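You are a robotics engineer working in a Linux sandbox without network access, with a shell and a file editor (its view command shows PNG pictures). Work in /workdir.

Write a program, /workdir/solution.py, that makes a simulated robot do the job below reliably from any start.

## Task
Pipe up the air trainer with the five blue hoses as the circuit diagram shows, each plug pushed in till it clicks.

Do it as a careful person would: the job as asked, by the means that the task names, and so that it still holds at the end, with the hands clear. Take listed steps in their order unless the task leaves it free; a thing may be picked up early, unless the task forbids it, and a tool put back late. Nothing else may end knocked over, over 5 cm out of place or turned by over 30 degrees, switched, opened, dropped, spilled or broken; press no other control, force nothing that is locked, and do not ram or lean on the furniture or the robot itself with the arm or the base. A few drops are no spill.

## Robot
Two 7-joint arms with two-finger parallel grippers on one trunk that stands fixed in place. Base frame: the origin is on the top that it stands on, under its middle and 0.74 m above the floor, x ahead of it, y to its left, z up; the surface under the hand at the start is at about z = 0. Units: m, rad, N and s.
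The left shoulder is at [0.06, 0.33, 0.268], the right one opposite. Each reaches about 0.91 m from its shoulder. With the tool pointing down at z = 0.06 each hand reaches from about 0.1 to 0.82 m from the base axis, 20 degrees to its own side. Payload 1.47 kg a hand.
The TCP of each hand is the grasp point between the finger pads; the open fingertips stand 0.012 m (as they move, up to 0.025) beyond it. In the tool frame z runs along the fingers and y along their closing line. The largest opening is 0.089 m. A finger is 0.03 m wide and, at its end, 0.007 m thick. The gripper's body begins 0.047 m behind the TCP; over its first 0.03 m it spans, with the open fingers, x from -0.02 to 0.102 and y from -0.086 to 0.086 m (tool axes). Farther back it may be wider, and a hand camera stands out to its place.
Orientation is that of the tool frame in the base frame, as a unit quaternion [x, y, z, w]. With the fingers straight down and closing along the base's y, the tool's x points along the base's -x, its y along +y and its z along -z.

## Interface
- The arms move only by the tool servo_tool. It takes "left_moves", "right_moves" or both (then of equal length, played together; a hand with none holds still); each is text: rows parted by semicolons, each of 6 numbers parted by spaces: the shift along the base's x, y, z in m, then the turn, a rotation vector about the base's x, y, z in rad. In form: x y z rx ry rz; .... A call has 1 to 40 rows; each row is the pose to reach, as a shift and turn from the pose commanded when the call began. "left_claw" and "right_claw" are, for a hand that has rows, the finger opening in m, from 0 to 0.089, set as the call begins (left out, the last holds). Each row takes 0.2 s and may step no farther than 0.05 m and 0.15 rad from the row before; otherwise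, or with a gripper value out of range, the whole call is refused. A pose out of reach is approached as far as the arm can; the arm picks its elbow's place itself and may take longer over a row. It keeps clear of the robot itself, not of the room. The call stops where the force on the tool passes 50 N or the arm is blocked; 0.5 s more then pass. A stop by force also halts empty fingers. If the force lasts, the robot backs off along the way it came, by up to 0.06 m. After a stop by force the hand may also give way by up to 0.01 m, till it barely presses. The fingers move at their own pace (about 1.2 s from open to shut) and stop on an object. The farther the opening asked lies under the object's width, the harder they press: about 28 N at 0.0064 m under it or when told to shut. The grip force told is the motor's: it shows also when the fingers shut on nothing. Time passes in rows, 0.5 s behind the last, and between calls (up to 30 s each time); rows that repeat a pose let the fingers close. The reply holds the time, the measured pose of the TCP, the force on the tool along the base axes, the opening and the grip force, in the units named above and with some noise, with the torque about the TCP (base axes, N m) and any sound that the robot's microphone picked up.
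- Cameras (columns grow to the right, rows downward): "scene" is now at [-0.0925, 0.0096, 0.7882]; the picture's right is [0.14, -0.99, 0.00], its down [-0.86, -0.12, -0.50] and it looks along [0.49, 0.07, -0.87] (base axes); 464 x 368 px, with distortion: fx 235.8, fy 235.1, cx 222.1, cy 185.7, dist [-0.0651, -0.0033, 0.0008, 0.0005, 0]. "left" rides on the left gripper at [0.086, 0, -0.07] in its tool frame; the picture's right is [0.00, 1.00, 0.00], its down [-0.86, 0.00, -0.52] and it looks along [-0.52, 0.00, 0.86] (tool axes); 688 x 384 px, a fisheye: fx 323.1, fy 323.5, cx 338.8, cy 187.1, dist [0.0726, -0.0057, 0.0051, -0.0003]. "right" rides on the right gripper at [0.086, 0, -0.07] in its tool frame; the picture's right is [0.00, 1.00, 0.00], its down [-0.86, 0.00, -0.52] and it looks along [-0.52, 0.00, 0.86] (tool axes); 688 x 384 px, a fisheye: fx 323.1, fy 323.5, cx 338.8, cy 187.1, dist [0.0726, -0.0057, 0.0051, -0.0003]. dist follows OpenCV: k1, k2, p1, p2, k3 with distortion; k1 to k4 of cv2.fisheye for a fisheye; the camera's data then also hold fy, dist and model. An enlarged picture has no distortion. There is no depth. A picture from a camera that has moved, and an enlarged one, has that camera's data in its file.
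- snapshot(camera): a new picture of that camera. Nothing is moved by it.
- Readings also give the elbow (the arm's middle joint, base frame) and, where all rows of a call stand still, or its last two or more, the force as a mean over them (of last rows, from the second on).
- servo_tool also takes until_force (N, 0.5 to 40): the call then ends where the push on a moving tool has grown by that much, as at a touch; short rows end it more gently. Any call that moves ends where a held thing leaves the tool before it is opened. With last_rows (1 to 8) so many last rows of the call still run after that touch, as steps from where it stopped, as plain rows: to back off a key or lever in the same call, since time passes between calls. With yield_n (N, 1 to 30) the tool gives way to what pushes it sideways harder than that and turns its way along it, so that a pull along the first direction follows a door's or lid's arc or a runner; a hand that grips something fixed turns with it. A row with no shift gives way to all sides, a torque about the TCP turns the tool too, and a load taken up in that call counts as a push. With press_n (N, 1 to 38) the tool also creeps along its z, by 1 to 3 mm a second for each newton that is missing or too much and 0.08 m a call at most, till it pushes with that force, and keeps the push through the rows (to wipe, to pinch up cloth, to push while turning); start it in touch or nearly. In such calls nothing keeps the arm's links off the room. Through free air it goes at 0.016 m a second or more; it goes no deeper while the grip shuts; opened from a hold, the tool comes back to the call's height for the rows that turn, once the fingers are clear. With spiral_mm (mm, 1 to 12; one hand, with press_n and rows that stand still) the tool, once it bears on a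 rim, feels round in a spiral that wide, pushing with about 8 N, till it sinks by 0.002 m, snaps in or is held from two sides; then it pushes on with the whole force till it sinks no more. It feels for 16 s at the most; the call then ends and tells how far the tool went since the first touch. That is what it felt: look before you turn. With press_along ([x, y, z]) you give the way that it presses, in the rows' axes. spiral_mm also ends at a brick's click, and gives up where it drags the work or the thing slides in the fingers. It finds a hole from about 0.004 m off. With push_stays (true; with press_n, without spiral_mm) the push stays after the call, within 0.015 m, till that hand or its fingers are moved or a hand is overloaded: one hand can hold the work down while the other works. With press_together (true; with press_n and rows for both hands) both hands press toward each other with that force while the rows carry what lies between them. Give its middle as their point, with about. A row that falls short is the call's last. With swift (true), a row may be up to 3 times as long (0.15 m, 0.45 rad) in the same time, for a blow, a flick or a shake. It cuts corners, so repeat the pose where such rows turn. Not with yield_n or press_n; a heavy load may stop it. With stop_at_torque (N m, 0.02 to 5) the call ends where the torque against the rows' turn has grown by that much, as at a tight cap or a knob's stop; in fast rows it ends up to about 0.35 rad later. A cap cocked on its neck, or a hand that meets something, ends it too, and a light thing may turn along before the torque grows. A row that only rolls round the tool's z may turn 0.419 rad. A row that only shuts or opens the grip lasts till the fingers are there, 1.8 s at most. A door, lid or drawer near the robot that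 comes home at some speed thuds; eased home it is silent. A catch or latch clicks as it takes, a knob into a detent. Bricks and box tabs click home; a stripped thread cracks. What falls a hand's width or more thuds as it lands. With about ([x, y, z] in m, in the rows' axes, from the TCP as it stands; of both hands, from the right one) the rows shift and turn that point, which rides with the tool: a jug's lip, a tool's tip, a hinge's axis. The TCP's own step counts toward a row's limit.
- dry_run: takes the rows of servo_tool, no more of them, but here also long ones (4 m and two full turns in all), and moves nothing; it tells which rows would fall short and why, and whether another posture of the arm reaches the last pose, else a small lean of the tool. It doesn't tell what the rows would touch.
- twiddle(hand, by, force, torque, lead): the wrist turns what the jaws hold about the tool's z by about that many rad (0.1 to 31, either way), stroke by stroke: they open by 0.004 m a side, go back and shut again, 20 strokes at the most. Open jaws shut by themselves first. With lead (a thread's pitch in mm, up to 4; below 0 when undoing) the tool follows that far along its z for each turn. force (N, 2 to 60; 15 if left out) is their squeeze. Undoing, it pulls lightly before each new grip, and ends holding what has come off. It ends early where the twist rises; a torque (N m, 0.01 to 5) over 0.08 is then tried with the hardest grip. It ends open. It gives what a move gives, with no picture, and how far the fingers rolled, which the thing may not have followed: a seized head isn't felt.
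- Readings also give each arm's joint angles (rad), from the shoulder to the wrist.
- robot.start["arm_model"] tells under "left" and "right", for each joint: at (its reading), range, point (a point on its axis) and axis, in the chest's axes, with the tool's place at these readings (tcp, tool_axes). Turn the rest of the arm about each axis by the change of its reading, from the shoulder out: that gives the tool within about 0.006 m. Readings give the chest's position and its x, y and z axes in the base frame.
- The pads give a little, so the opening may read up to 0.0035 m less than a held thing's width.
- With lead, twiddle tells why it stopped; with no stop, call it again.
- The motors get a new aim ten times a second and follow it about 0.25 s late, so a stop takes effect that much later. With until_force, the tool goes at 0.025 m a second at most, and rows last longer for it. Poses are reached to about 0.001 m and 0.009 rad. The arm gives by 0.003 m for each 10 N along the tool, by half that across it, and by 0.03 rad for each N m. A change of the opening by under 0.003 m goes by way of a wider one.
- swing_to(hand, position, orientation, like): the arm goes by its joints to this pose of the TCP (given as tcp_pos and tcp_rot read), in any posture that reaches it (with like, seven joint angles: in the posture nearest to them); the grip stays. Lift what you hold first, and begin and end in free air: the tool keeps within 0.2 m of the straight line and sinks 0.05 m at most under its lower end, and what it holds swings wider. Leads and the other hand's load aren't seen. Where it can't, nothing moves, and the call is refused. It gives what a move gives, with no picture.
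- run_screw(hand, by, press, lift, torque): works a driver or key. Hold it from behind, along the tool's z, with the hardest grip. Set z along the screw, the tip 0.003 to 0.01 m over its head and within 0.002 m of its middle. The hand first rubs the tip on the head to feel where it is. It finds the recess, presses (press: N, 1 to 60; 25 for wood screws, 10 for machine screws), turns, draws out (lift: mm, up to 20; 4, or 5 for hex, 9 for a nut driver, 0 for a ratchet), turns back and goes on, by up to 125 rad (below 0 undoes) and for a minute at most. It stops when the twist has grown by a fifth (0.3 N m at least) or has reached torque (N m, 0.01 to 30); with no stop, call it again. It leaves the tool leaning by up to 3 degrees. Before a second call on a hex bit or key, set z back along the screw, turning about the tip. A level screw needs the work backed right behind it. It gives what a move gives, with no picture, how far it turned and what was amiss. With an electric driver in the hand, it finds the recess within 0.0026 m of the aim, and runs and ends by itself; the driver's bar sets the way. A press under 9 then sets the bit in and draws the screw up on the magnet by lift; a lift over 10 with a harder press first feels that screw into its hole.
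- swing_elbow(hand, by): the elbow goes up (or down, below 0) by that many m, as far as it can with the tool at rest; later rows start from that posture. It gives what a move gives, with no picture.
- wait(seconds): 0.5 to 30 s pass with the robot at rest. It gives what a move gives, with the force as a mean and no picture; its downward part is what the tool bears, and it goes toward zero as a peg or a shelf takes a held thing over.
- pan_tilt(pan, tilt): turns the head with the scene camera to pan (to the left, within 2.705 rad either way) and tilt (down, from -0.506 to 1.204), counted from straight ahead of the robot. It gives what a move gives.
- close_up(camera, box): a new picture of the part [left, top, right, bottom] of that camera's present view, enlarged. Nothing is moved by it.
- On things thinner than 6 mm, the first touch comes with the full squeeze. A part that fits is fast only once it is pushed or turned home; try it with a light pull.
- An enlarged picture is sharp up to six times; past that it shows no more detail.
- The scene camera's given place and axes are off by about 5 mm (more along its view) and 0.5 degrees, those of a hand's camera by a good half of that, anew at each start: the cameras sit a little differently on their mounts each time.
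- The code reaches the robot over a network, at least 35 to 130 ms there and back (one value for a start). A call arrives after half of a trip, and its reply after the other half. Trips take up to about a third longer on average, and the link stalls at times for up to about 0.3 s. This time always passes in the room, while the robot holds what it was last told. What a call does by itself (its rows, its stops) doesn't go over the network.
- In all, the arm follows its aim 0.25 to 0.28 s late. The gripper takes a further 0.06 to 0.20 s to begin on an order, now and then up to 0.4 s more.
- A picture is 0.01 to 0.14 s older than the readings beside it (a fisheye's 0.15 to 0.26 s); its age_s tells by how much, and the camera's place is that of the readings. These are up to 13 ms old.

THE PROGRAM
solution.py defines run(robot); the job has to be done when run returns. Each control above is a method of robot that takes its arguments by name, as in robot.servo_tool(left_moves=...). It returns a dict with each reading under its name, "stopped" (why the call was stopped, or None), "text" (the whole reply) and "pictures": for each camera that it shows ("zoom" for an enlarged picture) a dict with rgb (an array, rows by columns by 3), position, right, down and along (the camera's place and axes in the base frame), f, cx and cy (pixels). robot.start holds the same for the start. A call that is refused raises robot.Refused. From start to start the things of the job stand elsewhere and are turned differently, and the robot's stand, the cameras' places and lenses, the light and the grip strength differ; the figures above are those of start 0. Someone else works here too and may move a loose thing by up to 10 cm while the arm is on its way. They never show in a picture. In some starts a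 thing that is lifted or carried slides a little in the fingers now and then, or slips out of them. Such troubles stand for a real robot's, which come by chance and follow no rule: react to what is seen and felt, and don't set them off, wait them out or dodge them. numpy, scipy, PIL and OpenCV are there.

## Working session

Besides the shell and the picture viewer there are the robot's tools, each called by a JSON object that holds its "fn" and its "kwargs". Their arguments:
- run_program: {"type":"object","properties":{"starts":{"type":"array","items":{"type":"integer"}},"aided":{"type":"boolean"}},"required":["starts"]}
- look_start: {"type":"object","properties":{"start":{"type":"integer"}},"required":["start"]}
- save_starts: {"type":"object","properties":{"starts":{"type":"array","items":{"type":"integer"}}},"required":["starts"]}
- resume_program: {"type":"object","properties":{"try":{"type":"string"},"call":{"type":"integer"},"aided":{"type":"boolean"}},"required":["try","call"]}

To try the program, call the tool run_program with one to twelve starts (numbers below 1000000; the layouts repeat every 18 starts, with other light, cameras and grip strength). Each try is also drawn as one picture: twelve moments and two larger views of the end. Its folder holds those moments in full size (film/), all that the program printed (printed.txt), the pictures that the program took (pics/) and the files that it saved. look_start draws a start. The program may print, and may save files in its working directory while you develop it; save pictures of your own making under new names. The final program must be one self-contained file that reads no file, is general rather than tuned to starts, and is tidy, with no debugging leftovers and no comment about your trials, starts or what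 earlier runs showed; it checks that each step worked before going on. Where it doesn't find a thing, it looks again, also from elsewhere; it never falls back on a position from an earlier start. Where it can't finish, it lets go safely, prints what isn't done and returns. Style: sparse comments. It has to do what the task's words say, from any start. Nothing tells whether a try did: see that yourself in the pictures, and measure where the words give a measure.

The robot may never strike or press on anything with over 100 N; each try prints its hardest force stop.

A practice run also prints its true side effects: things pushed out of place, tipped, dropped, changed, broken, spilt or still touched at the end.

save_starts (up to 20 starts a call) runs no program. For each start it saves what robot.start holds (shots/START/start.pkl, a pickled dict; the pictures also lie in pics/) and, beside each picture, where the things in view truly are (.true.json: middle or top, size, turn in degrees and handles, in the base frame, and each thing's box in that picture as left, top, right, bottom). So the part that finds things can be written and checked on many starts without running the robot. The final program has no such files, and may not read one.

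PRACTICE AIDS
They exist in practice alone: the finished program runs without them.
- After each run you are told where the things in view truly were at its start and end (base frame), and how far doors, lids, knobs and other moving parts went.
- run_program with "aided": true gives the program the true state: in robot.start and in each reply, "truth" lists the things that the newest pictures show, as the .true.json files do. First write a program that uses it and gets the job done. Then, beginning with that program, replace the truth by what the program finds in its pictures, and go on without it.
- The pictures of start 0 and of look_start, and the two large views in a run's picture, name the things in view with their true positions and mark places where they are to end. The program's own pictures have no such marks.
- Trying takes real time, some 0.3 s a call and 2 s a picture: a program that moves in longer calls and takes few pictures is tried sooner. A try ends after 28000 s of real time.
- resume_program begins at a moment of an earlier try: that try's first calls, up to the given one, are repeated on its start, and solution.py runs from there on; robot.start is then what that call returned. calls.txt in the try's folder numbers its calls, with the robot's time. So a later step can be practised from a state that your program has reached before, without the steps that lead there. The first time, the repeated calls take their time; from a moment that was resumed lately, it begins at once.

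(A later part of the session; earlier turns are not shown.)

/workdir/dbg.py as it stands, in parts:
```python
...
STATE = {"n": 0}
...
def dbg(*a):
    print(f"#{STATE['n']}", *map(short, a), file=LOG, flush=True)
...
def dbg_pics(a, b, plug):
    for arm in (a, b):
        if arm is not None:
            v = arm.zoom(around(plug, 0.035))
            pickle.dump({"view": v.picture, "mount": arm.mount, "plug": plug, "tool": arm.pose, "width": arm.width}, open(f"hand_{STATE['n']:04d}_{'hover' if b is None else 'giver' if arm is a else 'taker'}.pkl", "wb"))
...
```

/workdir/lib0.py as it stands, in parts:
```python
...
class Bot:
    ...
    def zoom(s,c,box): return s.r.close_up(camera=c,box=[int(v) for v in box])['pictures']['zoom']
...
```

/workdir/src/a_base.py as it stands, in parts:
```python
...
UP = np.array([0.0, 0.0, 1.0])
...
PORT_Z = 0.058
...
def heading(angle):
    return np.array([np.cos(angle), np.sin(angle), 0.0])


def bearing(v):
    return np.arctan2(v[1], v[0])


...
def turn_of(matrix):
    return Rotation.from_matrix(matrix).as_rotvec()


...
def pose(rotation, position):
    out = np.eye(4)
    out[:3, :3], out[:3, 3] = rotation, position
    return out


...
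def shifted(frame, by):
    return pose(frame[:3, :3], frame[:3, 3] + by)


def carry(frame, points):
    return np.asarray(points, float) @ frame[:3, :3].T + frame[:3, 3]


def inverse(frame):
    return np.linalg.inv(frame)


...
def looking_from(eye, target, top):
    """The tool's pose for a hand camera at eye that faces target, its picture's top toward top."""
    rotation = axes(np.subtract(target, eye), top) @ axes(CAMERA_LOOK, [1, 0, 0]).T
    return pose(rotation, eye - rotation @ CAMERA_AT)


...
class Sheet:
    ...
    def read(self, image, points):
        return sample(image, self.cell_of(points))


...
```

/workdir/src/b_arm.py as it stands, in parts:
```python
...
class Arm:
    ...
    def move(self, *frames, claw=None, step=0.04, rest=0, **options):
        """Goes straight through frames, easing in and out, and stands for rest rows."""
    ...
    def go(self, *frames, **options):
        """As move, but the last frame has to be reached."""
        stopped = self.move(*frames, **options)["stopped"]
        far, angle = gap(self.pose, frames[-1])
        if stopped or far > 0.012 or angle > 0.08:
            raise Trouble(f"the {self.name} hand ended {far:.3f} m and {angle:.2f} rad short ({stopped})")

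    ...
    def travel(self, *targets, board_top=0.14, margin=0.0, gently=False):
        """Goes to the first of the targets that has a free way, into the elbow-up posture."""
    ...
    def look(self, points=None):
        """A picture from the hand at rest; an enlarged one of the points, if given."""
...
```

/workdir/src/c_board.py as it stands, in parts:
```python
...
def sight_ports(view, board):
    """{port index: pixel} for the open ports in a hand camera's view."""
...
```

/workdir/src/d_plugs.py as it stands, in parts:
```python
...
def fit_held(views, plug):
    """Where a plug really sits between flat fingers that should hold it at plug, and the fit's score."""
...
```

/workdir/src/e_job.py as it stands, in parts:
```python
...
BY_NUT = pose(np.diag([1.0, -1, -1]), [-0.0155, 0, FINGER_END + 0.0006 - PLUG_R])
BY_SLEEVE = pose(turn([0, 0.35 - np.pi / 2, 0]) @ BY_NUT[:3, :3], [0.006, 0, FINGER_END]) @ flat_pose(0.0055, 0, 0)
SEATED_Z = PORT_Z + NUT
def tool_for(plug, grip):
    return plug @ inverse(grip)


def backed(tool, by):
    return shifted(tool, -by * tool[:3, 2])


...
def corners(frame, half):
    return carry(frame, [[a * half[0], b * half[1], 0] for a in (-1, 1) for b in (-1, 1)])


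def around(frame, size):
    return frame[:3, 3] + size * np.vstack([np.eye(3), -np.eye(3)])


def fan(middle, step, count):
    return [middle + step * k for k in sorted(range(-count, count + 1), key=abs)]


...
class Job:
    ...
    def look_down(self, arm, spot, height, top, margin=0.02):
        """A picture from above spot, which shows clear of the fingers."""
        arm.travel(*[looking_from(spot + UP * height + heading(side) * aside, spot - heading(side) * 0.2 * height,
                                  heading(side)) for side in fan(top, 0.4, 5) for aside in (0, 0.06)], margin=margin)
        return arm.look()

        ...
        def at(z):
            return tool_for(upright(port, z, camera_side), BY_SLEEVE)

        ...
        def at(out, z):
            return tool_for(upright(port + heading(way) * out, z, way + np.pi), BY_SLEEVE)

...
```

```bash
cd /workdir && cat src/d_plugs.py
```

```text
# ---------------------------------------------------------------- plugs and hoses

def ramp(value, low, high):
    return np.clip((value - low) / (high - low), 0, 1)


def surface(stations, radii, across=7):
    """Samples of a round part: place along the axis, across the line of sight and toward the eye."""
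    side = np.linspace(-0.92, 0.92, across)
    return np.array([[x, r * s, r * np.sqrt(1 - s * s)] for x, r in zip(stations, radii) for s in side])


SHAPES = {
    "sleeve": surface(np.linspace(-0.0195, -0.0005, 11), [0.004, 0.0055] + [PLUG_R] * 9),
    "metal": surface(np.linspace(0.0005, 0.0195, 11), [0.0054] * 4 + [0.0028] * 7, 5),
    "hose": surface(np.linspace(-0.028, -0.021, 5), [0.0013] * 5, 3),
}


class Tones:
    """How much each pixel of a view looks like a plug's sleeve, its metal or a hose."""

    def __init__(self, view):
        self.view = view
        rgb = view.rgb.astype(np.float32)
        green, light = cv2.GaussianBlur(greenness(rgb), (0, 0), 0.8), rgb.mean(-1)
        table = green > 0.75 * np.percentile(green, 90)
        shade = (cv2.GaussianBlur(light * table, (0, 0), 30) + 0.01 * np.median(light[table])) / (
            cv2.GaussianBlur(table.astype(np.float32), (0, 0), 30) + 0.01)
        hose = ramp(blueness(rgb) - np.median(blueness(rgb[table])), 0.08, 0.36)
        sleeve = ramp(light / shade, 0.75, 0.38) * (1 - hose)
        metal = ramp(green / np.median(green[table]), 0.9, 0.35) * (1 - hose) * ramp(light / shade, 0.4, 0.6)
        self.maps = {"sleeve": sleeve, "metal": metal, "hose": hose}

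    def read(self, what, points):
        return sample(self.maps[what], self.view.project(points))

    def match(self, centres, ways):
        """For plugs at centres that point along ways: how well sleeve, metal and hose fit."""
        across = np.cross(ways, self.view.eye - centres)
        across /= np.linalg.norm(across, axis=-1, keepdims=True)
        basis = np.stack([ways, across, np.cross(across, ways)], -2)
        return np.array([self.read(what, centres[..., None, :] + shape @ basis).mean(-1)
                         for what, shape in SHAPES.items()])

    def refine(self, plug):
        """The best fit of a lying plug near plug, or None if it is poor."""
        def parts(x):
            return self.match(np.array([x[0], x[1], PLUG_R]), heading(x[2]))

        start = np.array([*plug[:2, 3], bearing(plug[:3, 0])])
        simplex = start + np.vstack([np.zeros(3), np.diag([0.002, 0.002, 0.15])])
        best = minimize(lambda x: -parts(x) @ [2, 1, 0.4], start, method="Nelder-Mead",
                        options={"initial_simplex": simplex, "xatol": 1e-4, "fatol": 1e-4}).x
        plug = flat_pose(*best, PLUG_R)
        beside = [self.read("sleeve", carry(plug, [[x, y, 0] for x in (-0.015, -0.01, -0.005)])).mean()
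                  for y in (-0.011, 0.011)]
        return plug if np.all(parts(best) > [0.6, 0.25, 0.35]) and min(beside) < 0.5 else None

    def plugs(self, around, half):
        """The plugs that lie within half of around."""
        sheet = Sheet(self.view, flat_pose(*around[:2], 0, PLUG_R), half, 0.001)
        dark, hose = (self.read(what, sheet.points).astype(np.float32) * sheet.seen for what in ("sleeve", "hose"))
        blobs = cv2.GaussianBlur(dark, (0, 0), 4) - cv2.GaussianBlur(dark, (0, 0), 12)
        near_hose = cv2.dilate(hose, np.ones((37, 37), np.uint8)) > 0.6
        bulky = cv2.dilate(cv2.erode(cv2.blur(dark, (5, 5)), np.ones((21, 21))), np.ones((29, 29))) > 0.3
        ways = np.array([heading(a) for a in np.linspace(-np.pi, np.pi, 36, endpoint=False)])
        found = []
        for spot in sheet.point(peaks(blobs * near_hose * ~bulky, 0.25, 11)[:30]):
            centres = spot + ways * SLEEVE / 2
            fits = np.prod(self.match(centres, ways), axis=0)
            best = np.argmax(fits)
            plug = self.refine(flat_pose(*centres[best, :2], bearing(ways[best]))) if fits[best] > 0.02 else None
            if plug is not None and all(gap(plug, other)[0] > 0.008 for other in found):
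                found.append(plug)
        return found

    def follow(self, plug):
        """The course of the hose behind a lying plug, a point every TRACE_STEP."""
        course = [carry(plug, [-SLEEVE, 0, HOSE_R - PLUG_R])]
        angle, bends = bearing(-plug[:3, 0]), np.linspace(-0.6, 0.6, 25)
        reach = np.linspace(0.003, 0.012, 4)[:, None]
        while len(course) * TRACE_STEP < 1.2 * HOSE_LENGTH:
            ways = np.array([heading(angle + bend) for bend in bends])
            blue = self.read("hose", course[-1] + ways[:, None] * reach)
            best = np.argmax(blue.mean(1) - 0.4 * bends ** 2)
            if blue[best].max() < 0.4 or not self.view.sees(course[-1]):
                break
            angle += bends[best]
            course.append(course[-1] + ways[best] * TRACE_STEP)
        return np.array(course)

    def clutter(self, frame, xs, ys, kinds=SHAPES):
        """Whether anything shows at these places of a frame."""
        points = carry(frame, [[x, y, 0] for x in xs for y in ys])
        return max(self.read(what, points).max() for what in kinds) > 0.7


def rim(x, radius, side):
    """Points on the upper (side 1) or lower arc of a circle round the plug's axis."""
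    return [[x, radius * np.sin(a), side * radius * np.cos(a)] for a in np.linspace(-0.8, 0.8, 7)]


def outline_score(view, plugs):
    """How well the ends of sleeve and tip fall on edges, for plug poses seen from above their axis."""
    facing = np.sign(carry(inverse(plugs[0]), view.eye)[0])
    rims = [(1.0, rim(TIP, 0.002, -facing)), (1.0, rim(0, PLUG_R, 1)), (1.0, rim(-SLEEVE, 0.0043, facing)),
            (0.7 * (facing < 0), rim(-SLEEVE, HOSE_R, 1))]
    rims += [(-0.5, rim(x, PLUG_R, 1)) for x in (-0.002, -0.004, -0.007, -0.010)]
    weights, points = map(np.array, zip(*rims))
    points = np.einsum("nij,rpj->nrpi", plugs[:, :3, :3], points) + plugs[:, None, None, :3, 3]
    blur = 0.00015 * view.focal[0] / np.linalg.norm(plugs[0, :3, 3] - view.eye)
    tone = cv2.GaussianBlur(np.log(view.rgb.astype(np.float32) + 12), (0, 0), blur)
    edge = np.linalg.norm(np.gradient(tone, axis=0), axis=-1) * blur
    return sample(edge / (edge + 0.08), view.project(points)).mean(-1) @ weights


def pitched(plug, moves):
    """The plug moved within its x-z plane by rows of (x, z, pitch)."""
    frames = np.tile(np.eye(4), (len(moves), 1, 1))
    frames[:, :3, :3] = Rotation.from_rotvec(moves[:, 2:] * [0, 1, 0]).as_matrix()
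    frames[:, [0, 2], 3] = moves[:, :2]
    return plug @ frames


def fit_held(views, plug):
    """Where a plug really sits between flat fingers that should hold it at plug, and the fit's score."""
    best, reach = np.zeros(3), np.array([0.006, 0.005, 0.25])
    for count in (27, 11, 9):
        steps = np.linspace(-1, 1, count)
        moves = best + np.array(list(itertools.product(steps, repeat=3))) * reach
        score = sum(outline_score(view, pitched(plug, moves)) for view in views)
        score -= ((moves / [0.012, 0.012, 0.6]) ** 2).sum(1)
        best, reach = moves[np.argmax(score)], reach * 3 / count
    return pitched(plug, best[None])[0], score.max() / len(views)
```

```bash
cd /workdir && cat src/e_job.py; cat dbg.py exp.py exp3.py mkres.sh build.sh sim0.py
```

```text
# ---------------------------------------------------------------- the job

# The plug in the tool's frame: across the fingers by its nut, or sticking out of them by its sleeve.
BY_NUT = pose(np.diag([1.0, -1, -1]), [-0.0155, 0, FINGER_END + 0.0006 - PLUG_R])
BY_SLEEVE = pose(turn([0, 0.35 - np.pi / 2, 0]) @ BY_NUT[:3, :3], [0.006, 0, FINGER_END]) @ flat_pose(0.0055, 0, 0)
SEATED_Z = PORT_Z + NUT


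def tool_for(plug, grip):
    return plug @ inverse(grip)


def backed(tool, by):
    return shifted(tool, -by * tool[:3, 2])


def upright(point, z, camera_side):
    """A plug that points down, over point."""
    return pose(axes(heading(camera_side), -UP), [point[0], point[1], z])


def corners(frame, half):
    return carry(frame, [[a * half[0], b * half[1], 0] for a in (-1, 1) for b in (-1, 1)])


def around(frame, size):
    return frame[:3, 3] + size * np.vstack([np.eye(3), -np.eye(3)])


def fan(middle, step, count):
    return [middle + step * k for k in sorted(range(-count, count + 1), key=abs)]


class Loose:
    """A plug that lies on the table, with the course of its hose."""

    def __init__(self, tones, plug):
        self.plug, self.course = plug, tones.follow(plug)
        along, beside = np.arange(0.002, 0.032, 0.002), np.arange(0.0105, 0.022, 0.002)
        self.hemmed = (tones.clutter(plug, along, [*beside, *-beside])
                       or tones.clutter(plug, along, [-0.005, 0, 0.005], ["hose"]))


class Job:
    def __init__(self, robot):
        self.robot, self.readings = robot, robot.start
        self.room = Room(find_table(View(robot.start["pictures"]["scene"])))
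        self.arms = {name: Arm(self, name) for name in SIDES}
        self.arms["left"].other, self.arms["right"].other = self.arms["right"], self.arms["left"]
        self.wiring, self.ports, self.plugged = [], {}, set()
        self.lying = {name: [] for name in SIDES}

    def call(self, tool, **arguments):
        try:
            reply = getattr(self.robot, tool)(**arguments)
        except self.robot.Refused as refusal:
            dbg("refused", tool, refusal)
            raise Trouble(f"{tool} was refused: {refusal}") from None
        dbg_reply(self, tool, reply)
        if "left_tcp_pos" in reply:
            self.readings = reply
        return reply

    def home(self, arm):
        y = min(0.40, self.room.left - 0.15) if arm.side > 0 else -0.42
        return pose(axes(-UP, [0, -arm.side, 0]), [0.30, y, 0.40])

    def park(self, arm):
        if gap(arm.pose, self.home(arm))[0] > 0.01:
            arm.travel(self.home(arm))

    # -------- looking round

    def scene_zoom(self, points):
        wide = View(self.call("snapshot", camera="scene")["pictures"]["scene"])
        uv = wide.project(points)
        box = np.clip([uv.min(0), uv.max(0)], 0, wide.rgb.shape[1::-1]).astype(int)
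        return View(self.call("close_up", camera="scene", box=box.ravel().tolist())["pictures"]["zoom"])

    def clear_view(self):
        for arm in self.arms.values():
            here = arm.pose
            arm.go(shifted(here, [min(0.38 - here[0, 3], 0), 0, 0.40 - here[2, 3]]), claw=0.0)
            self.park(arm)
        self.call("pan_tilt", pan=0.0, tilt=1.0)

    def survey(self):
        self.clear_view()
        self.room = Room(find_table(View(self.call("snapshot", camera="scene")["pictures"]["scene"])))
        room = self.room
        middle = (room.left + room.right) / 2
        view = self.scene_zoom(corners(flat_pose(0.28, middle, 0, PORT_Z), (0.22, 0.26)))
        room.board = find_board(view, (0.28, middle))
        guess = flat_pose(room.far - 0.23, middle, 0)
        view = self.scene_zoom(corners(diagram_face(guess), (0.19, 0.3)))
        room.card, self.wiring = read_diagram(view, guess)
        self.calibrate()
        self.ports = dict(zip(PORTS, port_points(room.board)))

    def look_down(self, arm, spot, height, top, margin=0.02):
        """A picture from above spot, which shows clear of the fingers."""
        arm.travel(*[looking_from(spot + UP * height + heading(side) * aside, spot - heading(side) * 0.2 * height,
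                                  heading(side)) for side in fan(top, 0.4, 5) for aside in (0, 0.06)], margin=margin)
        return arm.look()

    def calibrate(self):
        middle = self.room.board[:3, 3] + UP * PORT_Z
        sightings = []
        for arm in self.arms.values():
            out = bearing(middle - arm.chain.shoulder)
            for height, swing in ((0.30, 1.7), (0.19, 0.0), (0.24, -1.5)):
                view = self.look_down(arm, middle, height, out + swing * arm.side)
                sightings.append((arm.name, view.picture, sight_ports(view, self.room.board)))
            self.park(arm)
        self.room.board, mounts, miss = fit_survey([s for s in sightings if s[2]], self.room.board)
        dbg("survey", [len(s[2]) for s in sightings], self.room.board[:2, 3], bearing(self.room.board[:3, 0]), miss)
        for name, mount in mounts.items():
            self.arms[name].mount = mount

    def loose_in(self, view, spot, half):
        tones, room = Tones(view), self.room
        found = [Loose(tones, plug) for plug in tones.plugs(spot, half)
                 if room.off_board(plug[:3, 3]) > 0 and room.off_edge(plug[:3, 3]) > -0.01]
        return [loose for loose in found if len(loose.course) > 5]

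    def scan(self, arm, x=0.28, inward=0.22):
        y = (self.room.left if arm.side > 0 else self.room.right) - arm.side * inward
        top = UP[[0, 2, 1]] * arm.side
        eye = np.array([x, y, 0.38])
        arm.travel(*[looking_from(eye + [dx, 0, 0], eye * [1, 1, 0] + [dx, 0, 0], top) for dx in (0, 0.05, 0.1)])
        self.lying[arm.name] = self.loose_in(arm.look(), (0.33, y), (0.4, 0.28))
        dbg("scan", arm.name, [(l.plug[:2, 3], bearing(l.plug[:3, 0]), len(l.course), l.hemmed) for l in self.lying[arm.name]])
        return self.lying[arm.name]

    def tethered(self, loose):
        return self.room.off_board(loose.course).min() == 0

    # -------- handling

    def pickable(self, arm, plug, margin=0.008):
        tool = tool_for(plug, BY_NUT)
        joints = arm.posture(backed(tool, 0.08), margin, with_other=False)
        return joints is not None and arm.trace([tool], joints, margin, with_other=False) is not None

    def pick(self, arm, plug):
        hover = backed(tool_for(plug, BY_NUT), 0.08)
        arm.travel(hover)
        arm.move(hover, claw=0.024, rest=2)
        seen = self.loose_in(arm.zoom(around(plug, 0.07)), plug[:3, 3], (0.03, 0.03))
        seen = [loose for loose in seen if gap(loose.plug, plug)[0] < 0.012 and gap(loose.plug, plug)[1] < 0.4]
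        if not seen:
            raise Trouble("the plug is no longer where it was seen")
        plug = seen[0].plug
        dbg("pick", arm.name, plug[:2, 3], np.degrees(bearing(plug[:3, 0])), seen[0].hemmed)
        tool = tool_for(plug, BY_NUT)
        arm.go(backed(tool, 0.015))
        arm.go(tool, until_force=8, rest=1)
        width = arm.grip(0.0)
        dbg("picked", width, carry(inverse(tool), arm.pose[:3, 3]) * 1000)
        if not 0.008 < width < 0.0135:
            raise Trouble("the fingers missed the plug")
        return inverse(arm.pose) @ plug

    def meeting(self, giver, spots, ways):
        """A plug's pose at which one hand can take it from the other."""
        taker = giver.other
        for way in ways:
            for spot in spots:
                plug = pose(turn(UP * way) @ turn([0, 0.52, 0]), spot)
                taken = tool_for(plug, BY_SLEEVE)
                wanted = ((giver, tool_for(plug, BY_NUT)), (taker, taken), (taker, backed(taken, 0.07)))
                if all(arm.posture(tool, 0.02, with_other=False) is not None for arm, tool in wanted):
                    return plug
        raise Trouble("there is no room to pass the plug")

    def hand_over(self, giver, plug):
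        taker = giver.other
        giver.travel(tool_for(plug, BY_NUT), gently=True)
        taker.travel(backed(tool_for(plug, BY_SLEEVE), 0.07))
        plug = giver.pose @ BY_NUT
        tool = tool_for(plug, BY_SLEEVE)
        taker.move(backed(tool, 0.07), claw=0.03, rest=2)
        dbg_pics(giver, taker, plug)
        taker.go(backed(tool, 0.03))
        taker.go(tool, until_force=6, rest=1)
        width = taker.grip(0.0)
        dbg("taken", width, carry(inverse(tool), taker.pose[:3, 3]) * 1000)
        if not 0.008 < width < 0.0135:
            raise Trouble("the second hand missed the plug")
        giver.grip(0.03)
        giver.go(backed(giver.pose, 0.08))
        giver.move(claw=0.0)
        self.park(giver)

    def insert(self, arm, name, camera_side):
        port = self.ports[name]

        def at(z):
            return tool_for(upright(port, z, camera_side), BY_SLEEVE)

        arm.go(at(PORT_Z + TIP + 0.008), rest=2)
        arm.settle_on(at(PORT_Z + TIP + 0.008))
        dbg_pics(arm, None, arm.pose @ BY_SLEEVE)
        reply = arm.move(at(SEATED_Z - 0.006), until_force=14, step=0.004)
        dbg("insert", name, "snap" in reply["text"], (arm.pose @ BY_SLEEVE)[:3, 3] - port, arm.reading("ft_force"), reply["stopped"])
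        if "snap" not in reply["text"]:
            raise Trouble(f"the plug did not click into {name}")
        self.plugged.add(name)
        arm.grip(0.024)
        arm.go(shifted(arm.pose, UP * 0.03), until_force=8)
        arm.go(shifted(arm.pose, UP * 0.12))

    def landing(self, arm, pair):
        """The port of pair to begin with, and the way in which its hose is to trail off the board."""
        room, options = self.room, []
        others = np.vstack([[[9, 9, 0]]] + [loose.course for loose in self.lying[arm.name]])
        for name in pair:
            for way in arm.side * np.arange(0.6, 2.3, 0.1):
                strip = self.ports[name] * [1, 1, 0] + heading(way) * np.array([[0.19], [0.23], [0.27]])
                free = np.linalg.norm(strip[:, None] - others, axis=-1).min()
                options.append((min(room.off_board(strip[0]), 0.09) + 0.5 * min(free, 0.06), name, way, strip))
        for score, name, way, strip in sorted(options, key=lambda option: -option[0]):
            if all(self.pickable(arm, flat_pose(*spot[:2], way, PLUG_R), 0.02) for spot in strip):
                dbg("landing", name, way, score)
                return name, way
        raise Trouble("there is no room for the hose's loose end")

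    def first_end(self, pair, giver):
        taker = giver.other
        name, way = self.landing(taker, pair)
        port = self.ports[name]
        free = [loose for loose in self.scan(giver) if not self.tethered(loose)]
        ready = [loose for loose in free if not loose.hemmed and self.pickable(giver, loose.plug)]
        if not ready:
            raise Trouble("no plug lies ready")
        self.pick(giver, ready[0].plug)
        giver.go(shifted(giver.pose, UP * 0.38), step=0.03)
        y = self.room.board[1, 3] + giver.side * 0.27
        spots = [[x, y - giver.side * inward, 0.42] for inward in (0, 0.05, 0.1) for x in (0.33, 0.38)]
        self.hand_over(giver, self.meeting(giver, spots, fan(giver.side * 1.4, 0.3, 2)))

        def at(out, z):
            return tool_for(upright(port + heading(way) * out, z, way + np.pi), BY_SLEEVE)

        taker.travel(at(0.20, 0.42), gently=True)
        taker.go(at(0.20, 0.27), rest=4)
        taker.go(at(0.20, 0.23), at(0.07, 0.135), at(0, 0.11), step=0.02)
        self.insert(taker, name, way + np.pi)
        return name, port * [1, 1, 0] + heading(way) * 0.23

    def second_end(self, first, name, giver, spot):
        taker, anchor, port = giver.other, self.ports[first], self.ports[name]
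        giver.move(claw=0.0)
        view = self.look_down(giver, spot, 0.3, bearing(spot - anchor))
        found = [loose for loose in self.loose_in(view, spot, (0.2, 0.2)) if self.tethered(loose)]
        if not found:
            raise Trouble("the hose's loose end is not in view")
        plug = found[0].plug
        dbg("loose end", np.linalg.norm((plug[:3, 3] - anchor)[:2]), wrap(bearing(plug[:3, 0]) - bearing(spot - anchor)))
        self.pick(giver, plug)
        way = bearing(plug[:3, 3] - anchor)
        giver.go(shifted(giver.pose, UP * 0.12 - heading(way) * 0.02), step=0.03)
        spots = [anchor * [1, 1, 0] + heading(way) * out + UP * 0.22 for out in (0.18, 0.14, 0.1)]
        self.hand_over(giver, self.meeting(giver, spots, fan(way, 0.3, 3)))
        for side in fan(bearing(self.room.board[:3, 0]), 0.3, 8):
            above, seated = (tool_for(upright(port, z, side), BY_SLEEVE) for z in (0.19, SEATED_Z))
            joints = taker.posture(above, 0.015)
            if joints is not None and taker.trace([seated], joints, 0.005, board_top=0.04) is not None:
                break
        taker.travel(above, gently=True)
        self.insert(taker, name, side)
        self.park(taker)

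    def connect(self, pair, giver):
        first, spot = self.first_end(pair, giver)
        self.second_end(first, pair[1 - pair.index(first)], giver.other, spot)
        dbg_scene(self)


import pickle
np.set_printoptions(precision=3, suppress=True, linewidth=200)
LOG = open("log.txt", "w")
STATE = {"n": 0}
def short(v):
    if isinstance(v, (float, np.floating)): return f"{v:.4f}".rstrip("0")
    if isinstance(v, np.ndarray): return "[" + " ".join(short(x) for x in v) + "]"
    if isinstance(v, (list, tuple)): return "(" + ", ".join(short(x) for x in v) + ")"
    return str(v)[:150]
def dbg(*a):
    print(f"#{STATE['n']}", *map(short, a), file=LOG, flush=True)
def dbg_reply(job, tool, reply):
    STATE["n"] += 1
    STATE["job"] = job
    heard = [l for l in reply["text"].split("\n") if "heard" in l]
    if reply.get("stopped") or heard: dbg("   ", tool, reply.get("time_s"), reply.get("stopped"), heard)
def dbg_save(job):
    r = job.room
    pickle.dump({"mounts": {n: a.mount for n, a in job.arms.items()}, "board": r.board, "card": r.card, "table": [r.near, r.far, r.right, r.left], "wiring": job.wiring}, open("survey.pkl", "wb"))
def dbg_pics(a, b, plug):
    for arm in (a, b):
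        if arm is not None:
            v = arm.zoom(around(plug, 0.035))
            pickle.dump({"view": v.picture, "mount": arm.mount, "plug": plug, "tool": arm.pose, "width": arm.width}, open(f"hand_{STATE['n']:04d}_{'hover' if b is None else 'giver' if arm is a else 'taker'}.pkl", "wb"))
def dbg_scene(job):
    job.scene_zoom(corners(shifted(job.room.board, UP * PORT_Z), (0.2, 0.28)))


def run(robot):
    job=Job(robot)
    job.survey(); dbg_save(job)
    L,R=job.arms['left'],job.arms['right']
    job.scan(L); job.park(L)
    W={frozenset(p):p for p in job.wiring}
    for key,giver in (('main valve X',R),('supply P2',R),('cylinder A',L),('cylinder B',L),('supply P1',R)):
        job.connect([p for p in job.wiring if key in p][0],giver)
def resume(robot, run):
    job=Job.__new__(Job); job.robot=robot; job.readings=robot.start
    sv=pickle.loads(run)
    job.room=Room(sv['table']); job.room.board=sv['board']; job.room.card=sv['card']; job.wiring=sv['wiring']
    job.arms = {name: Arm(job, name) for name in SIDES}
    job.arms["left"].other, job.arms["right"].other = job.arms["right"], job.arms["left"]
    for n,a in job.arms.items(): a.mount=sv['mounts'][n]
    job.ports = dict(zip(PORTS, port_points(job.room.board))); job.plugged=set(); job.lying={n:[] for n in SIDES}
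    return job
#!/bin/bash
# mkres.sh run exp : builds a resumable solution
python3 -c "
import glob,pickle
d=glob.glob('runs/$1*')[0]
sv=pickle.load(open(d+'/survey.pkl','rb'))
print('SV=',pickle.dumps(sv))" > tmp/sv.py
cat tmp/sv.py exp3.py $2 > tmp/r.py; ./build.sh tmp/r.py
#!/bin/bash
cat src/[a-e]_*.py dbg.py ${1:-src/f_run.py} > solution.py && python3 -m py_compile solution.py
import pickle,time,json,glob
for f in sorted(glob.glob('src/[a-e]_*.py')): exec(open(f).read())
class R: pass
def truth(s):
    T={}
    out=[]
    for c in ('scene','left','right'):
        for t in json.load(open(f'shots/{s}/pics/000_{c}.true.json'))['things']:
            if not any(o['name']==t['name'] and o['centre']==t['centre'] for o in out): out.append(t)
    return out
def setup(s):
    r=R(); r.start=pickle.load(open(f'shots/{s}/start.pkl','rb'))
    job=Job(r); m=job.room; job.readings=dict(r.start)
    th=truth(s)
    b=[t for t in th if t['name']=='air trainer']
    c=[t for t in th if t['name']=='circuit diagram']
    mid=(m.left+m.right)/2
    m.board=flat_pose(*b[0]['centre'][:2],wrap(np.radians(b[0]['yaw']+90))) if b else find_board(View(r.start['pictures']['scene']),(0.3,mid),least=4)
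    m.card=flat_pose(c[0]['centre'][0]-0.0945,c[0]['centre'][1],0) if c else flat_pose(m.far-0.23,mid,0)
    for a in job.arms.values(): put(a,job.home(a))
    return job,th
def put(a,T,q=None):
    q=a.chain.posture(T) if q is None else q
    a.job.readings[a.name+'_joint angles']=q; a.job.readings[a.name+'_tcp_pos']=T[:3,3]; a.job.readings[a.name+'_tcp_rot']=Rotation.from_matrix(T[:3,:3]).as_quat()
```

View /workdir/start0/pics/000_scene.png

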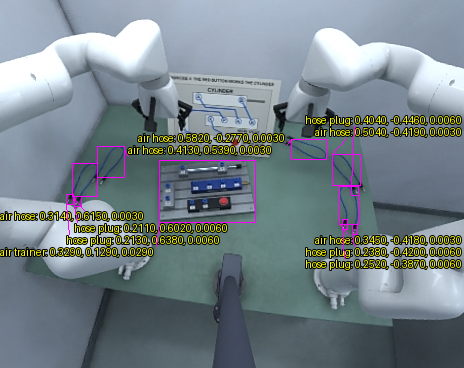

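```bash
cd /workdir && ls runs runs/013_start0 runs/013_start0/film; ls runs/013_start0/pics | head -50; cat runs/013_start0/log.txt; cat shots/0/pics/000_scene.true.json | head -c 3000; nproc; ls tmp
```

```text
runs:
002_start1
003_start0
004_start0
005_start0
006_start0
007_start0
008_start0
008_start7
009_start0
009_start7
010_start0
011_start1
011_start17
011_start2
011_start7
012_start0
013_start0
014_start0
015_start0
016_start0

runs/013_start0:
calls.txt
film
film.png
hand_0048_giver.pkl
hand_0049_taker.pkl
hand_0064_hover.pkl
hand_0083_giver.pkl
hand_0084_taker.pkl
hand_0097_hover.pkl
log.txt
pics
printed.txt
solution.py
survey.pkl

runs/013_start0/film:
00_0s.png
01_10s.png
02_18s.png
03_29s.png
04_50s.png
05_63s.png
06_83s.png
07_96s.png
08_118s.png
09_133s.png
10_158s.png
11_176s.png
000_left.json
000_left.png
000_right.json
000_right.png
000_scene.json
000_scene.png
007_scene.json
007_scene.png
008_scene.json
008_scene.png
009_zoom.json
009_zoom.png
010_scene.json
010_scene.png
011_zoom.json
011_zoom.png
015_left.json
015_left.png
019_left.json
019_left.png
023_left.json
023_left.png
028_right.json
028_right.png
032_right.json
032_right.png
035_right.json
035_right.png
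041_left.json
041_left.png
047_right.json
047_right.png
051_zoom.json
051_zoom.png
061_zoom.json
061_zoom.png
062_zoom.json
062_zoom.png
081_zoom.json
081_zoom.png
091_left.json
091_left.png
094_zoom.json
094_zoom.png
104_zoom.json
104_zoom.png
105_zoom.json
105_zoom.png
120_zoom.json
120_zoom.png
#30 survey (10, 8, 9, 10, 8, 6) [0.3284 0.1284] 0.2343 0.1416
#33 scan left (([0.3089 0.5375], 2.9787, 69, False), ([0.3148 0.5736], 2.9788, 69, True), ([0.2113 0.6018], 3.1038, 69, False), ([0.2132 0.6381], 3.0752, 69, False))
#34 landing main valve X 1.7 0.084
#37 scan right (([0.4183 -0.4784], -2.6859, 69, False), ([0.4034 -0.446], -2.6792, 69, True), ([0.2386 -0.4206], 2.7796, 69, False), ([0.2521 -0.3873], 2.7866, 69, False), ([0.6001 -0.1774], 1.167, 69, False), ([0.6337 -0.1902], 1.171, 70, False))
#40 pick right [0.4205 -0.4782] -155.11 False
#43 picked 0.0103 [1.1364 0.6477 0.4]
#52 taken 0.0105 [0.5444 0.0617 1.179]
#65     servo_tool 122.7 stopped in row 9 (left hand): the force on the tool changed by as much as was asked; the commanded pose now lies on the row's line, as far along as th (heard: snap)
#65 insert main valve X True [0.0006 0.0004 0.0068] [-0.2 0.2 0.4] stopped in row 9 (left hand): the force on the tool changed by as much as was asked; the commanded pose now lies on the row's line, as far along as th
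#72 loose end 0.2671 0.0457
#75 pick left [0.3026 0.4283] 100.495 False
#78 picked 0.0119 [-0.5916 0.3362 -0.]
#87 taken 0.012 [-0.6777 -0.2879 0.0098]
#98     servo_tool 175.5 stopped in row 8 (right hand): the force on the tool changed by as much as was asked; the commanded pose now lies on the row's line, as far along as t ()
#98 insert button valve A False [0.0013 0.0007 0.0132] [0.7 -0.3 -0.8] stopped in row 8 (right hand): the force on the tool changed by as much as was asked; the commanded pose now lies on the row's line, as far along as t
{"time_s": 0.0, "things": [{"name": "air hose", "centre": [0.314, 0.615, 0.003], "corners": [[0.38, 0.631, 0.002], [0.234, 0.637, 0.006], [0.232, 0.601, 0.006], [0.379, 0.592, 0.002]], "top_z": 0.006, "box": [72, 163, 97, 196]}, {"name": "hose plug", "centre": [0.211, 0.602, 0.006], "size": [0.012, 0.01, 0.04], "yaw": 87.0, "tilt": 90, "foot_top_z": [0.0, 0.012], "box": [74, 196, 81, 206]}, {"name": "hose plug", "centre": [0.213, 0.638, 0.006], "size": [0.012, 0.01, 0.04], "yaw": -93.0, "tilt": 90, "foot_top_z": [0.0, 0.012], "box": [66, 194, 73, 204]}, {"name": "air hose", "centre": [0.413, 0.539, 0.003], "corners": [[0.48, 0.548, 0.002], [0.335, 0.57, 0.006], [0.329, 0.534, 0.006], [0.474, 0.51, 0.002]], "top_z": 0.006, "box": [97, 146, 124, 177]}, {"name": "hose plug", "centre": [0.309, 0.538, 0.006], "size": [0.012, 0.01, 0.04], "yaw": 81.0, "tilt": 90, "foot_top_z": [0.0, 0.012]}, {"name": "hose plug", "centre": [0.314, 0.573, 0.006], "size": [0.012, 0.01, 0.04], "yaw": -99.0, "tilt": 90, "foot_top_z": [0.0, 0.012]}, {"name": "air hose", "centre": [0.345, -0.418, 0.003], "corners": [[0.413, -0.431, 0.002], [0.41, -0.397, 0.002], [0.271, -0.395, 0.006], [0.258, -0.428, 0.006]], "top_z": 0.006, "box": [339, 186, 358, 224]}, {"name":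 "hose plug", "centre": [0.238, -0.42, 0.006], "size": [0.012, 0.01, 0.04], "yaw": 68.0, "tilt": 90, "foot_top_z": [0.0, 0.012], "box": [352, 224, 357, 234]}, {"name": "hose plug", "centre": [0.252, -0.387, 0.006], "size": [0.012, 0.01, 0.04], "yaw": -112.0, "tilt": 90, "foot_top_z": [0.0, 0.012], "box": [342, 219, 347, 229]}, {"name": "air hose", "centre": [0.504, -0.419, 0.003], "corners": [[0.572, -0.409, 0.002], [0.555, -0.374, 0.002], [0.423, -0.437, 0.006], [0.438, -0.47, 0.006]], "top_z": 0.006, "box": [332, 154, 360, 185]}, {"name": "hose plug", "centre": [0.419, -0.479, 0.006], "size": [0.012, 0.01, 0.04], "yaw": 115.0, "tilt": 90, "foot_top_z": [0.0, 0.012]}, {"name": "hose plug", "centre": [0.404, -0.446, 0.006], "size": [0.012, 0.01, 0.04], "yaw": -67.0, "tilt": 90, "foot_top_z": [0.0, 0.012], "box": [351, 185, 358, 195]}, {"name": "air hose", "centre": [0.582, -0.277, 0.003], "corners": [[0.628, -0.207, 0.006], [0.594, -0.194, 0.006], [0.541, -0.331, 0.002], [0.577, -0.344, 0.002]], "top_z": 0.006, "box": [291, 139, 326, 159]}, {"name": "hose plug", "centre": [0.602, -0.175, 0.006], "size": [0.012, 0.01, 0.04], "yaw": -21.0, "tilt": 90, "foot_top_z": [0.0, 0.012]}, {"name": "hose plug", "centre": [0.635, -0.188, 0.006], "size": [0.012, 0.01, 0.04], "yaw": 159.0, "tilt": 90, "foot_top_z": [0.0, 0.012]}, {"name": "air trainer", "centre": [0.329, 0.129, 0.029], "size": [0.34, 0.23, 0.058], "yaw": -76.0, "tilt": 0, "foot_top_z": [0.0, 0.058], "box": [159, 160, 255, 222]}]}2
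a.png
b.png
g0.png
g1.png
r.py
sv.py
```

View /workdir/runs/013_start0/film.png

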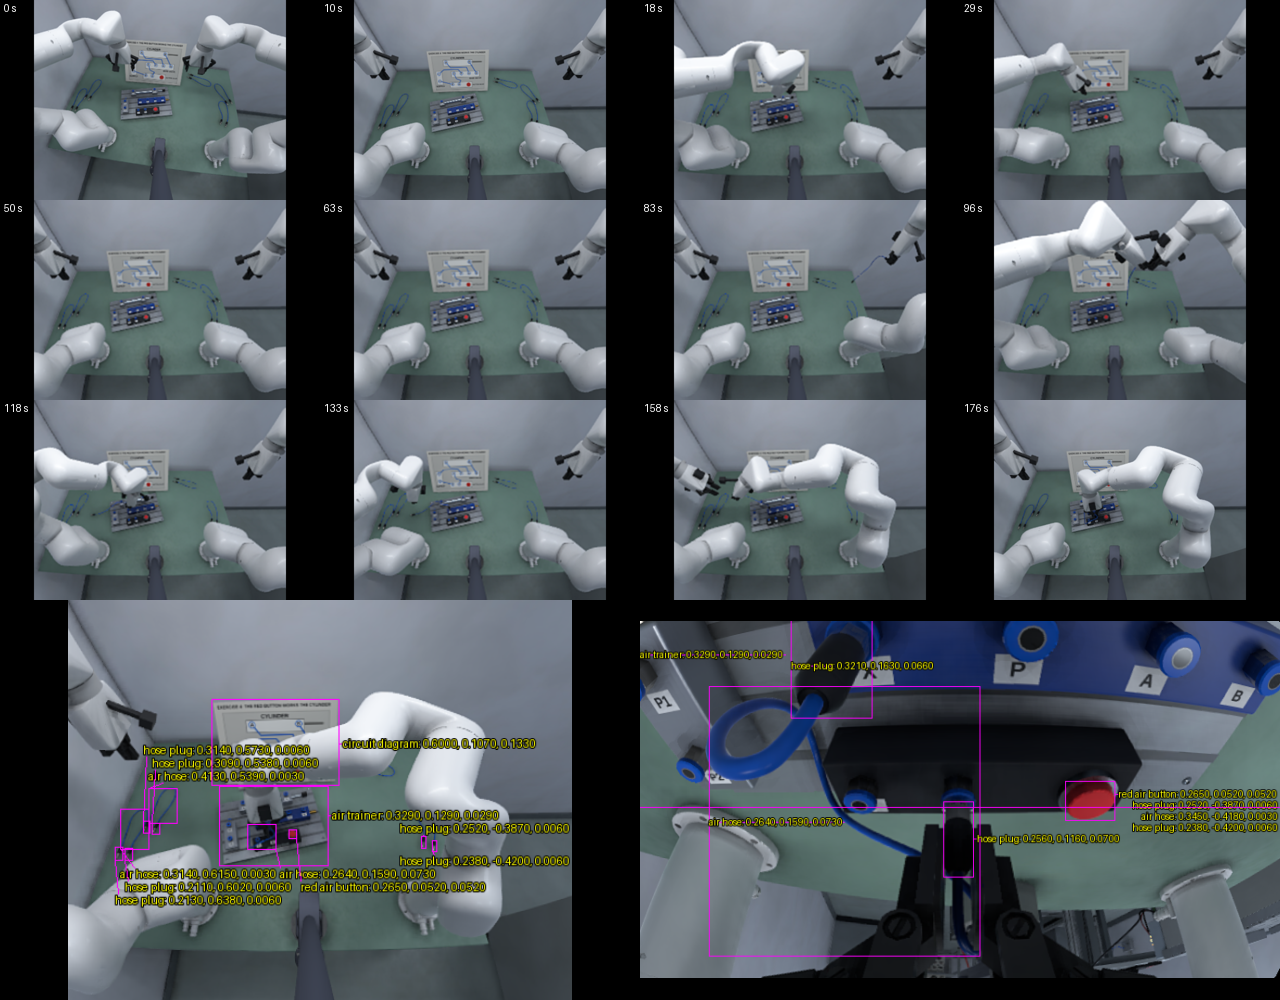

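View /workdir/runs/013_start0/pics/011_zoom.png

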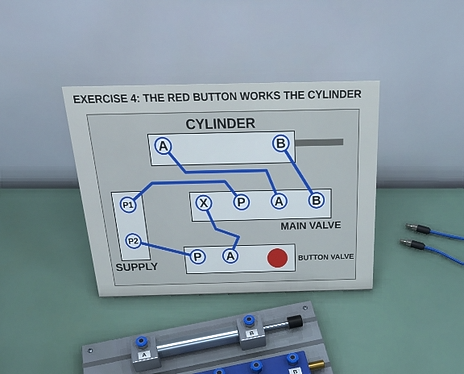

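```bash
cd /workdir && python3 - <<'E'
import re
s=open('src/e_job.py').read()
s=s.replace('''    def look_down(self, arm, spot, height, top, margin=0.02):
        """A picture from above spot, which shows clear of the fingers."""
        arm.travel(*[looking_from(spot + UP * height + heading(side) * aside, spot - heading(side) * 0.2 * height,
                                  heading(side)) for side in fan(top, 0.4, 5) for aside in (0, 0.06)], margin=margin)
        return arm.look()
''','''    def face(self, arm, spot, offset, top, margin=0.02):
        """Brings the hand's camera to spot + offset, so that spot shows clear of the fingers."""
        far = np.linalg.norm(offset)
        arm.travel(*[looking_from(spot + offset + heading(side) * aside, spot - heading(side) * 0.2 * far,
                                  heading(side)) for side in fan(top, 0.4, 5) for aside in (0, 0.06)], margin=margin)
''')
s=s.replace('''            for height, swing in ((0.30, 1.7), (0.19, 0.0), (0.24, -1.5)):
                view = self.look_down(arm, middle, height, out + swing * arm.side)
                sightings.append((arm.name, view.picture, sight_ports(view, self.room.board)))
''','''            for aside, height, swing in ((0.1, 0.27, 1.7), (0.0, 0.21, 0.0), (-0.1, 0.25, -1.5)):
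                self.face(arm, middle, np.array([0, aside * arm.side, height]), out + swing * arm.side)
                view = arm.look(corners(shifted(self.room.board, UP * PORT_Z), (0.1, 0.16)))
                sightings.append((arm.name, arm.pose, view.picture, sight_ports(view, self.room.board)))
''')
s=s.replace('[s for s in sightings if s[2]]','[s for s in sightings if s[3]]').replace('[len(s[2]) for s in sightings]','[len(s[3]) for s in sightings]')
s=s.replace('arm.zoom(around(plug, 0.07))','arm.look(around(plug, 0.07))')
s=s.replace('''        arm.go(backed(tool, 0.015))
''','''        arm.go(backed(tool, 0.015), rest=2)
''')
s=s.replace('''        plug = giver.pose @ BY_NUT
        tool = tool_for(plug, BY_SLEEVE)
        taker.move(backed(tool, 0.07), claw=0.03, rest=2)
        dbg_pics(giver, taker, plug)
        taker.go(backed(tool, 0.03))
''','''        plug = giver.pose @ BY_NUT
        taker.move(backed(tool_for(plug, BY_SLEEVE), 0.07), claw=0.03, rest=2)
        views = [arm.look(around(plug, 0.035)) for arm in (giver, taker)]
        seen, score = fit_held(views, plug)
        dbg_held(self, "before", views, plug, seen, score)
        tool = tool_for(seen, BY_SLEEVE)
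        taker.go(backed(tool, 0.03), rest=2)
''')
s=s.replace('''        giver.go(backed(giver.pose, 0.08))
''','''        giver.go(backed(giver.pose, 0.08), rest=1)
        dbg_after(self, giver, taker)
''')
s=s.replace('''        dbg_pics(arm, None, arm.pose @ BY_SLEEVE)
        reply = arm.move(at(SEATED_Z - 0.006), until_force=14, step=0.004)
''','''        dbg_held(self, "hover", [arm.look(around(arm.pose @ BY_SLEEVE, 0.045))], arm.pose @ BY_SLEEVE, arm.pose @ BY_SLEEVE, 0)
        reply = arm.move(at(SEATED_Z - 0.006), until_force=14, step=0.004)
        if "snap" not in reply["text"]:
            dbg("jam", name, (arm.pose @ BY_SLEEVE)[:3, 3] - port)
            reply = arm.move(rest=3, press_n=22, spiral_mm=4, press_along=[0, 0, -1])
''')
s=s.replace('''        view = self.look_down(giver, spot, 0.3, bearing(spot - anchor))
''','''        self.face(giver, spot, UP * 0.3, bearing(spot - anchor))
        view = giver.look()
''')
open('src/e_job.py','w').write(s)

d=open('dbg.py').read()
i=d.index('def dbg_pics'); j=d.index('def dbg_scene')
d=d[:i]+'''def dbg_true(job, plug):
    t = [x for x in (STATE.get("truth") or []) if x["name"] == "hose plug"]
    if not t: return None
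    x = min(t, key=lambda x: np.linalg.norm(np.array(x["centre"]) - plug[:3, 3]))
    return (carry(inverse(plug), x["centre"]) * 1000, x["tilt"], np.degrees(np.arccos(abs(plug[2, 0]))))
def dbg_held(job, what, views, plug, seen, score):
    rel = inverse(plug) @ seen
    dbg("held", what, rel[:3, 3] * 1000, np.degrees(turn_of(rel[:3, :3])[1]), score, "true rel. fit:", dbg_true(job, seen))
    pickle.dump({"views": [(v.picture, pose(v.axes, v.eye)) for v in views], "plug": plug, "seen": seen}, open(f"hand_{STATE['n']:04d}_{what}.pkl", "wb"))
def dbg_after(job, giver, taker):
    plug = taker.pose @ BY_SLEEVE
    views = [arm.look(around(plug, 0.035)) for arm in (giver, taker)]
    dbg_held(job, "after", views, plug, *fit_held(views, plug))
'''+d[j:]
d=d.replace('''    STATE["job"] = job
''','''    STATE["job"] = job
    if reply.get("truth"): STATE["truth"] = reply["truth"]["things"] if isinstance(reply["truth"], dict) else reply["truth"]
''').replace('dbg("   ", tool, reply.get("time_s"), reply.get("stopped"), heard)','dbg("   ", tool, reply.get("time_s"), str(reply.get("stopped"))[:70], heard)')
open('dbg.py','w').write(d)
E
sed -i 's/, arm.reading("ft_force"), reply\["stopped"\])/, arm.reading("ft_force"))/' src/e_job.py
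./build.sh exp.py; cat runs/013_start0/pics/051_zoom.json; python3 -c "
from PIL import Image; print(Image.open('runs/013_start0/pics/051_zoom.png').size)"
```

```text
{"position": [0.3268, -0.5239, 0.1761], "right": [-0.4452, 0.8955, -0.0014], "down": [0.7655, 0.3813, 0.5184], "along": [0.4647, 0.2298, -0.8552], "f": 1029.3, "cx": 366.4, "cy": 392.4, "age_s": 0.239}(688, 688)
```

{"fn": "run_program", "kwargs": {"starts": [0], "aided": true}}

```text
start 0: the program crashed; ended at 219 s after 122 calls; force stops 0; side effects: none; picture: runs/017_start0/film.png
truly, at the start (base frame, m): air hose middle [0.314, 0.615, 0.003]; hose plug middle [0.211, 0.602, 0.006], turned 87.0 degrees; hose plug middle [0.213, 0.638, 0.006], turned -93.0 degrees; air hose middle [0.413, 0.539, 0.003]; hose plug middle [0.309, 0.538, 0.006], turned 81.0 degrees; hose plug middle [0.314, 0.573, 0.006], turned -99.0 degrees; air hose middle [0.345, -0.418, 0.003]; hose plug middle [0.238, -0.42, 0.006], turned 68.0 degrees; hose plug middle [0.252, -0.387, 0.006], turned -112.0 degrees; air hose middle [0.504, -0.419, 0.003]; hose plug middle [0.419, -0.479, 0.006], turned 115.0 degrees; hose plug middle [0.404, -0.446, 0.006], turned -67.0 degrees; air hose middle [0.582, -0.277, 0.003]; hose plug middle [0.602, -0.175, 0.006], turned -21.0 degrees; hose plug middle [0.635, -0.188, 0.006], turned 159.0 degrees; air trainer middle [0.329, 0.129, 0.029], turned -76.0 degrees
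truly, at the end (base frame, m): air hose middle [0.314, 0.615, 0.003]; hose plug middle [0.211, 0.602, 0.006], turned 87.0 degrees; hose plug middle [0.213, 0.638, 0.006], turned -93.0 degrees; air hose middle [0.413, 0.539, 0.003]; hose plug middle [0.309, 0.538, 0.006], turned 81.0 degrees; hose plug middle [0.314, 0.573, 0.006], turned -99.0 degrees; air hose middle [0.345, -0.418, 0.003]; hose plug middle [0.238, -0.42, 0.006], turned 69.0 degrees; hose plug middle [0.252, -0.387, 0.006], turned -112.0 degrees; air hose middle [0.265, 0.161, 0.072]; hose plug middle [0.321, 0.163, 0.068], turned 97.0 degrees; hose plug middle [0.255, 0.116, 0.066], turned 164.0 degrees; air hose middle [0.582, -0.277, 0.003]; hose plug middle [0.602, -0.175, 0.006], turned -21.0 degrees; hose plug middle [0.635, -0.188, 0.006], turned 159.0 degrees; red air button middle [0.265, 0.052, 0.052], slid to -0.0 (shut 0.0, open 0.003)
truly, parts that move: red air button slides from 0 (shut) to 3 (open) mm: -0 at the start, -0 to -0 on the way, -0 at the end
Traceback (most recent call last):
  File "solution.py", line 1111, in run
    job.connect([p for p in job.wiring if key in p][0],giver)
    ~~~~~~~~~~~^^^^^^^^^^^^^^^^^^^^^^^^^^^^^^^^^^^^^^^^^^^^^^
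  File "solution.py", line 1062, in connect
    first, spot = self.first_end(pair, giver)
                  ~~~~~~~~~~~~~~^^^^^^^^^^^^^
  File "solution.py", line 1021, in first_end
    raise Trouble("no plug lies ready")
<run_path>.Trouble: no plug lies ready
```

```bash
cd /workdir && cat runs/017_start0/log.txt; ls runs/017_start0/pics | tail -32 | grep png | tr '\n' ' '
```

```text
#30 survey (10, 8, 9, 10, 8, 8) [0.3286 0.1285] 0.2359 0.2182
#33 scan left (([0.3154 0.5739], 2.9731, 69, True), ([0.3096 0.5377], 2.9816, 69, False), ([0.2141 0.638], 3.0761, 69, False), ([0.2123 0.6022], 3.0825, 69, False))
#34 landing main valve X 1.7 0.0839
#37 scan right (([0.4042 -0.4469], -2.6864, 69, True), ([0.4196 -0.4795], -2.6784, 69, False), ([0.2392 -0.4216], 2.7827, 69, False), ([0.2525 -0.3879], 2.7775, 69, False), ([0.6002 -0.1775], 1.1871, 69, False), ([0.6334 -0.1904], 1.1928, 70, False))
#41 pick right [0.4204 -0.4783] -154.8896 False
#44 picked 0.0103 [0.6145 0.5023 -0.]
#52 held before [0.1788 0. -0.1111] 0.4268 1.7667 true rel. fit: ([0.5191 0.335 -0.5341], 60, 59.8256)
#55 taken 0.0103 [-0.0507 0.2331 0.1911]
#61 held after [0.1788 0. 0.1245] -0.217 1.5013 true rel. fit: ([-0.0607 0.1152 -0.6359], 60, 59.9491)
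#70 held hover [-0. 0. 0.] 0. 0 true rel. fit: ([0.0436 0.5501 0.3003], 1, 0.3556)
#71     servo_tool 132.4 stopped in row 8 (left hand): the force on the tool changed by as much (heard: snap)
#71 insert main valve X True [0.0002 0.0002 0.01] [1.6 -1.5 -7.8]
#78 loose end 0.2698 0.0068
#82 pick left [0.3029 0.4331] 97.2235 False
#85 picked 0.0118 [0.4222 -0.0626 -0.3]
#93 held before [-1.1634 0. -0.7692] 1.2104 1.7034 true rel. fit: ([-0.1399 -0.0015 0.0049], 59, 59.0264)
#96 taken 0.0121 [-1.091 0.2539 0.5682]
#102 held after [-0.6403 -0. 0.8803] 2.0256 1.603 true rel. fit: ([0.3052 0.3242 0.2434], 59, 56.9562)
#112 held hover [0. 0. 0.] 0. 0 true rel. fit: ([-0.2738 -0.193 1.5273], 1, 0.1175)
#113     servo_tool 202.7 stopped in row 9 (right hand): the force on the tool changed by as muc (heard: snap)
#113 insert button valve A True [0.0002 0.0004 0.0079] [-1.4 -0.3 0.9]
#119 landing supply P2 1.5 0.12
#122 scan right (([0.2385 -0.4213], 2.7842, 69, False), ([0.2519 -0.3879], 2.7868, 69, False), ([0.5988 -0.1777], 1.1918, 69, False), ([0.6321 -0.1902], 1.1829, 69, False))
052_zoom.png 064_zoom.png 066_zoom.png 075_zoom.png 077_zoom.png 089_zoom.png 099_left.png 103_zoom.png 114_zoom.png 116_zoom.png 124_zoom.png 127_zoom.png 139_zoom.png 146_scene.png 147_zoom.png 150_right.png 
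```

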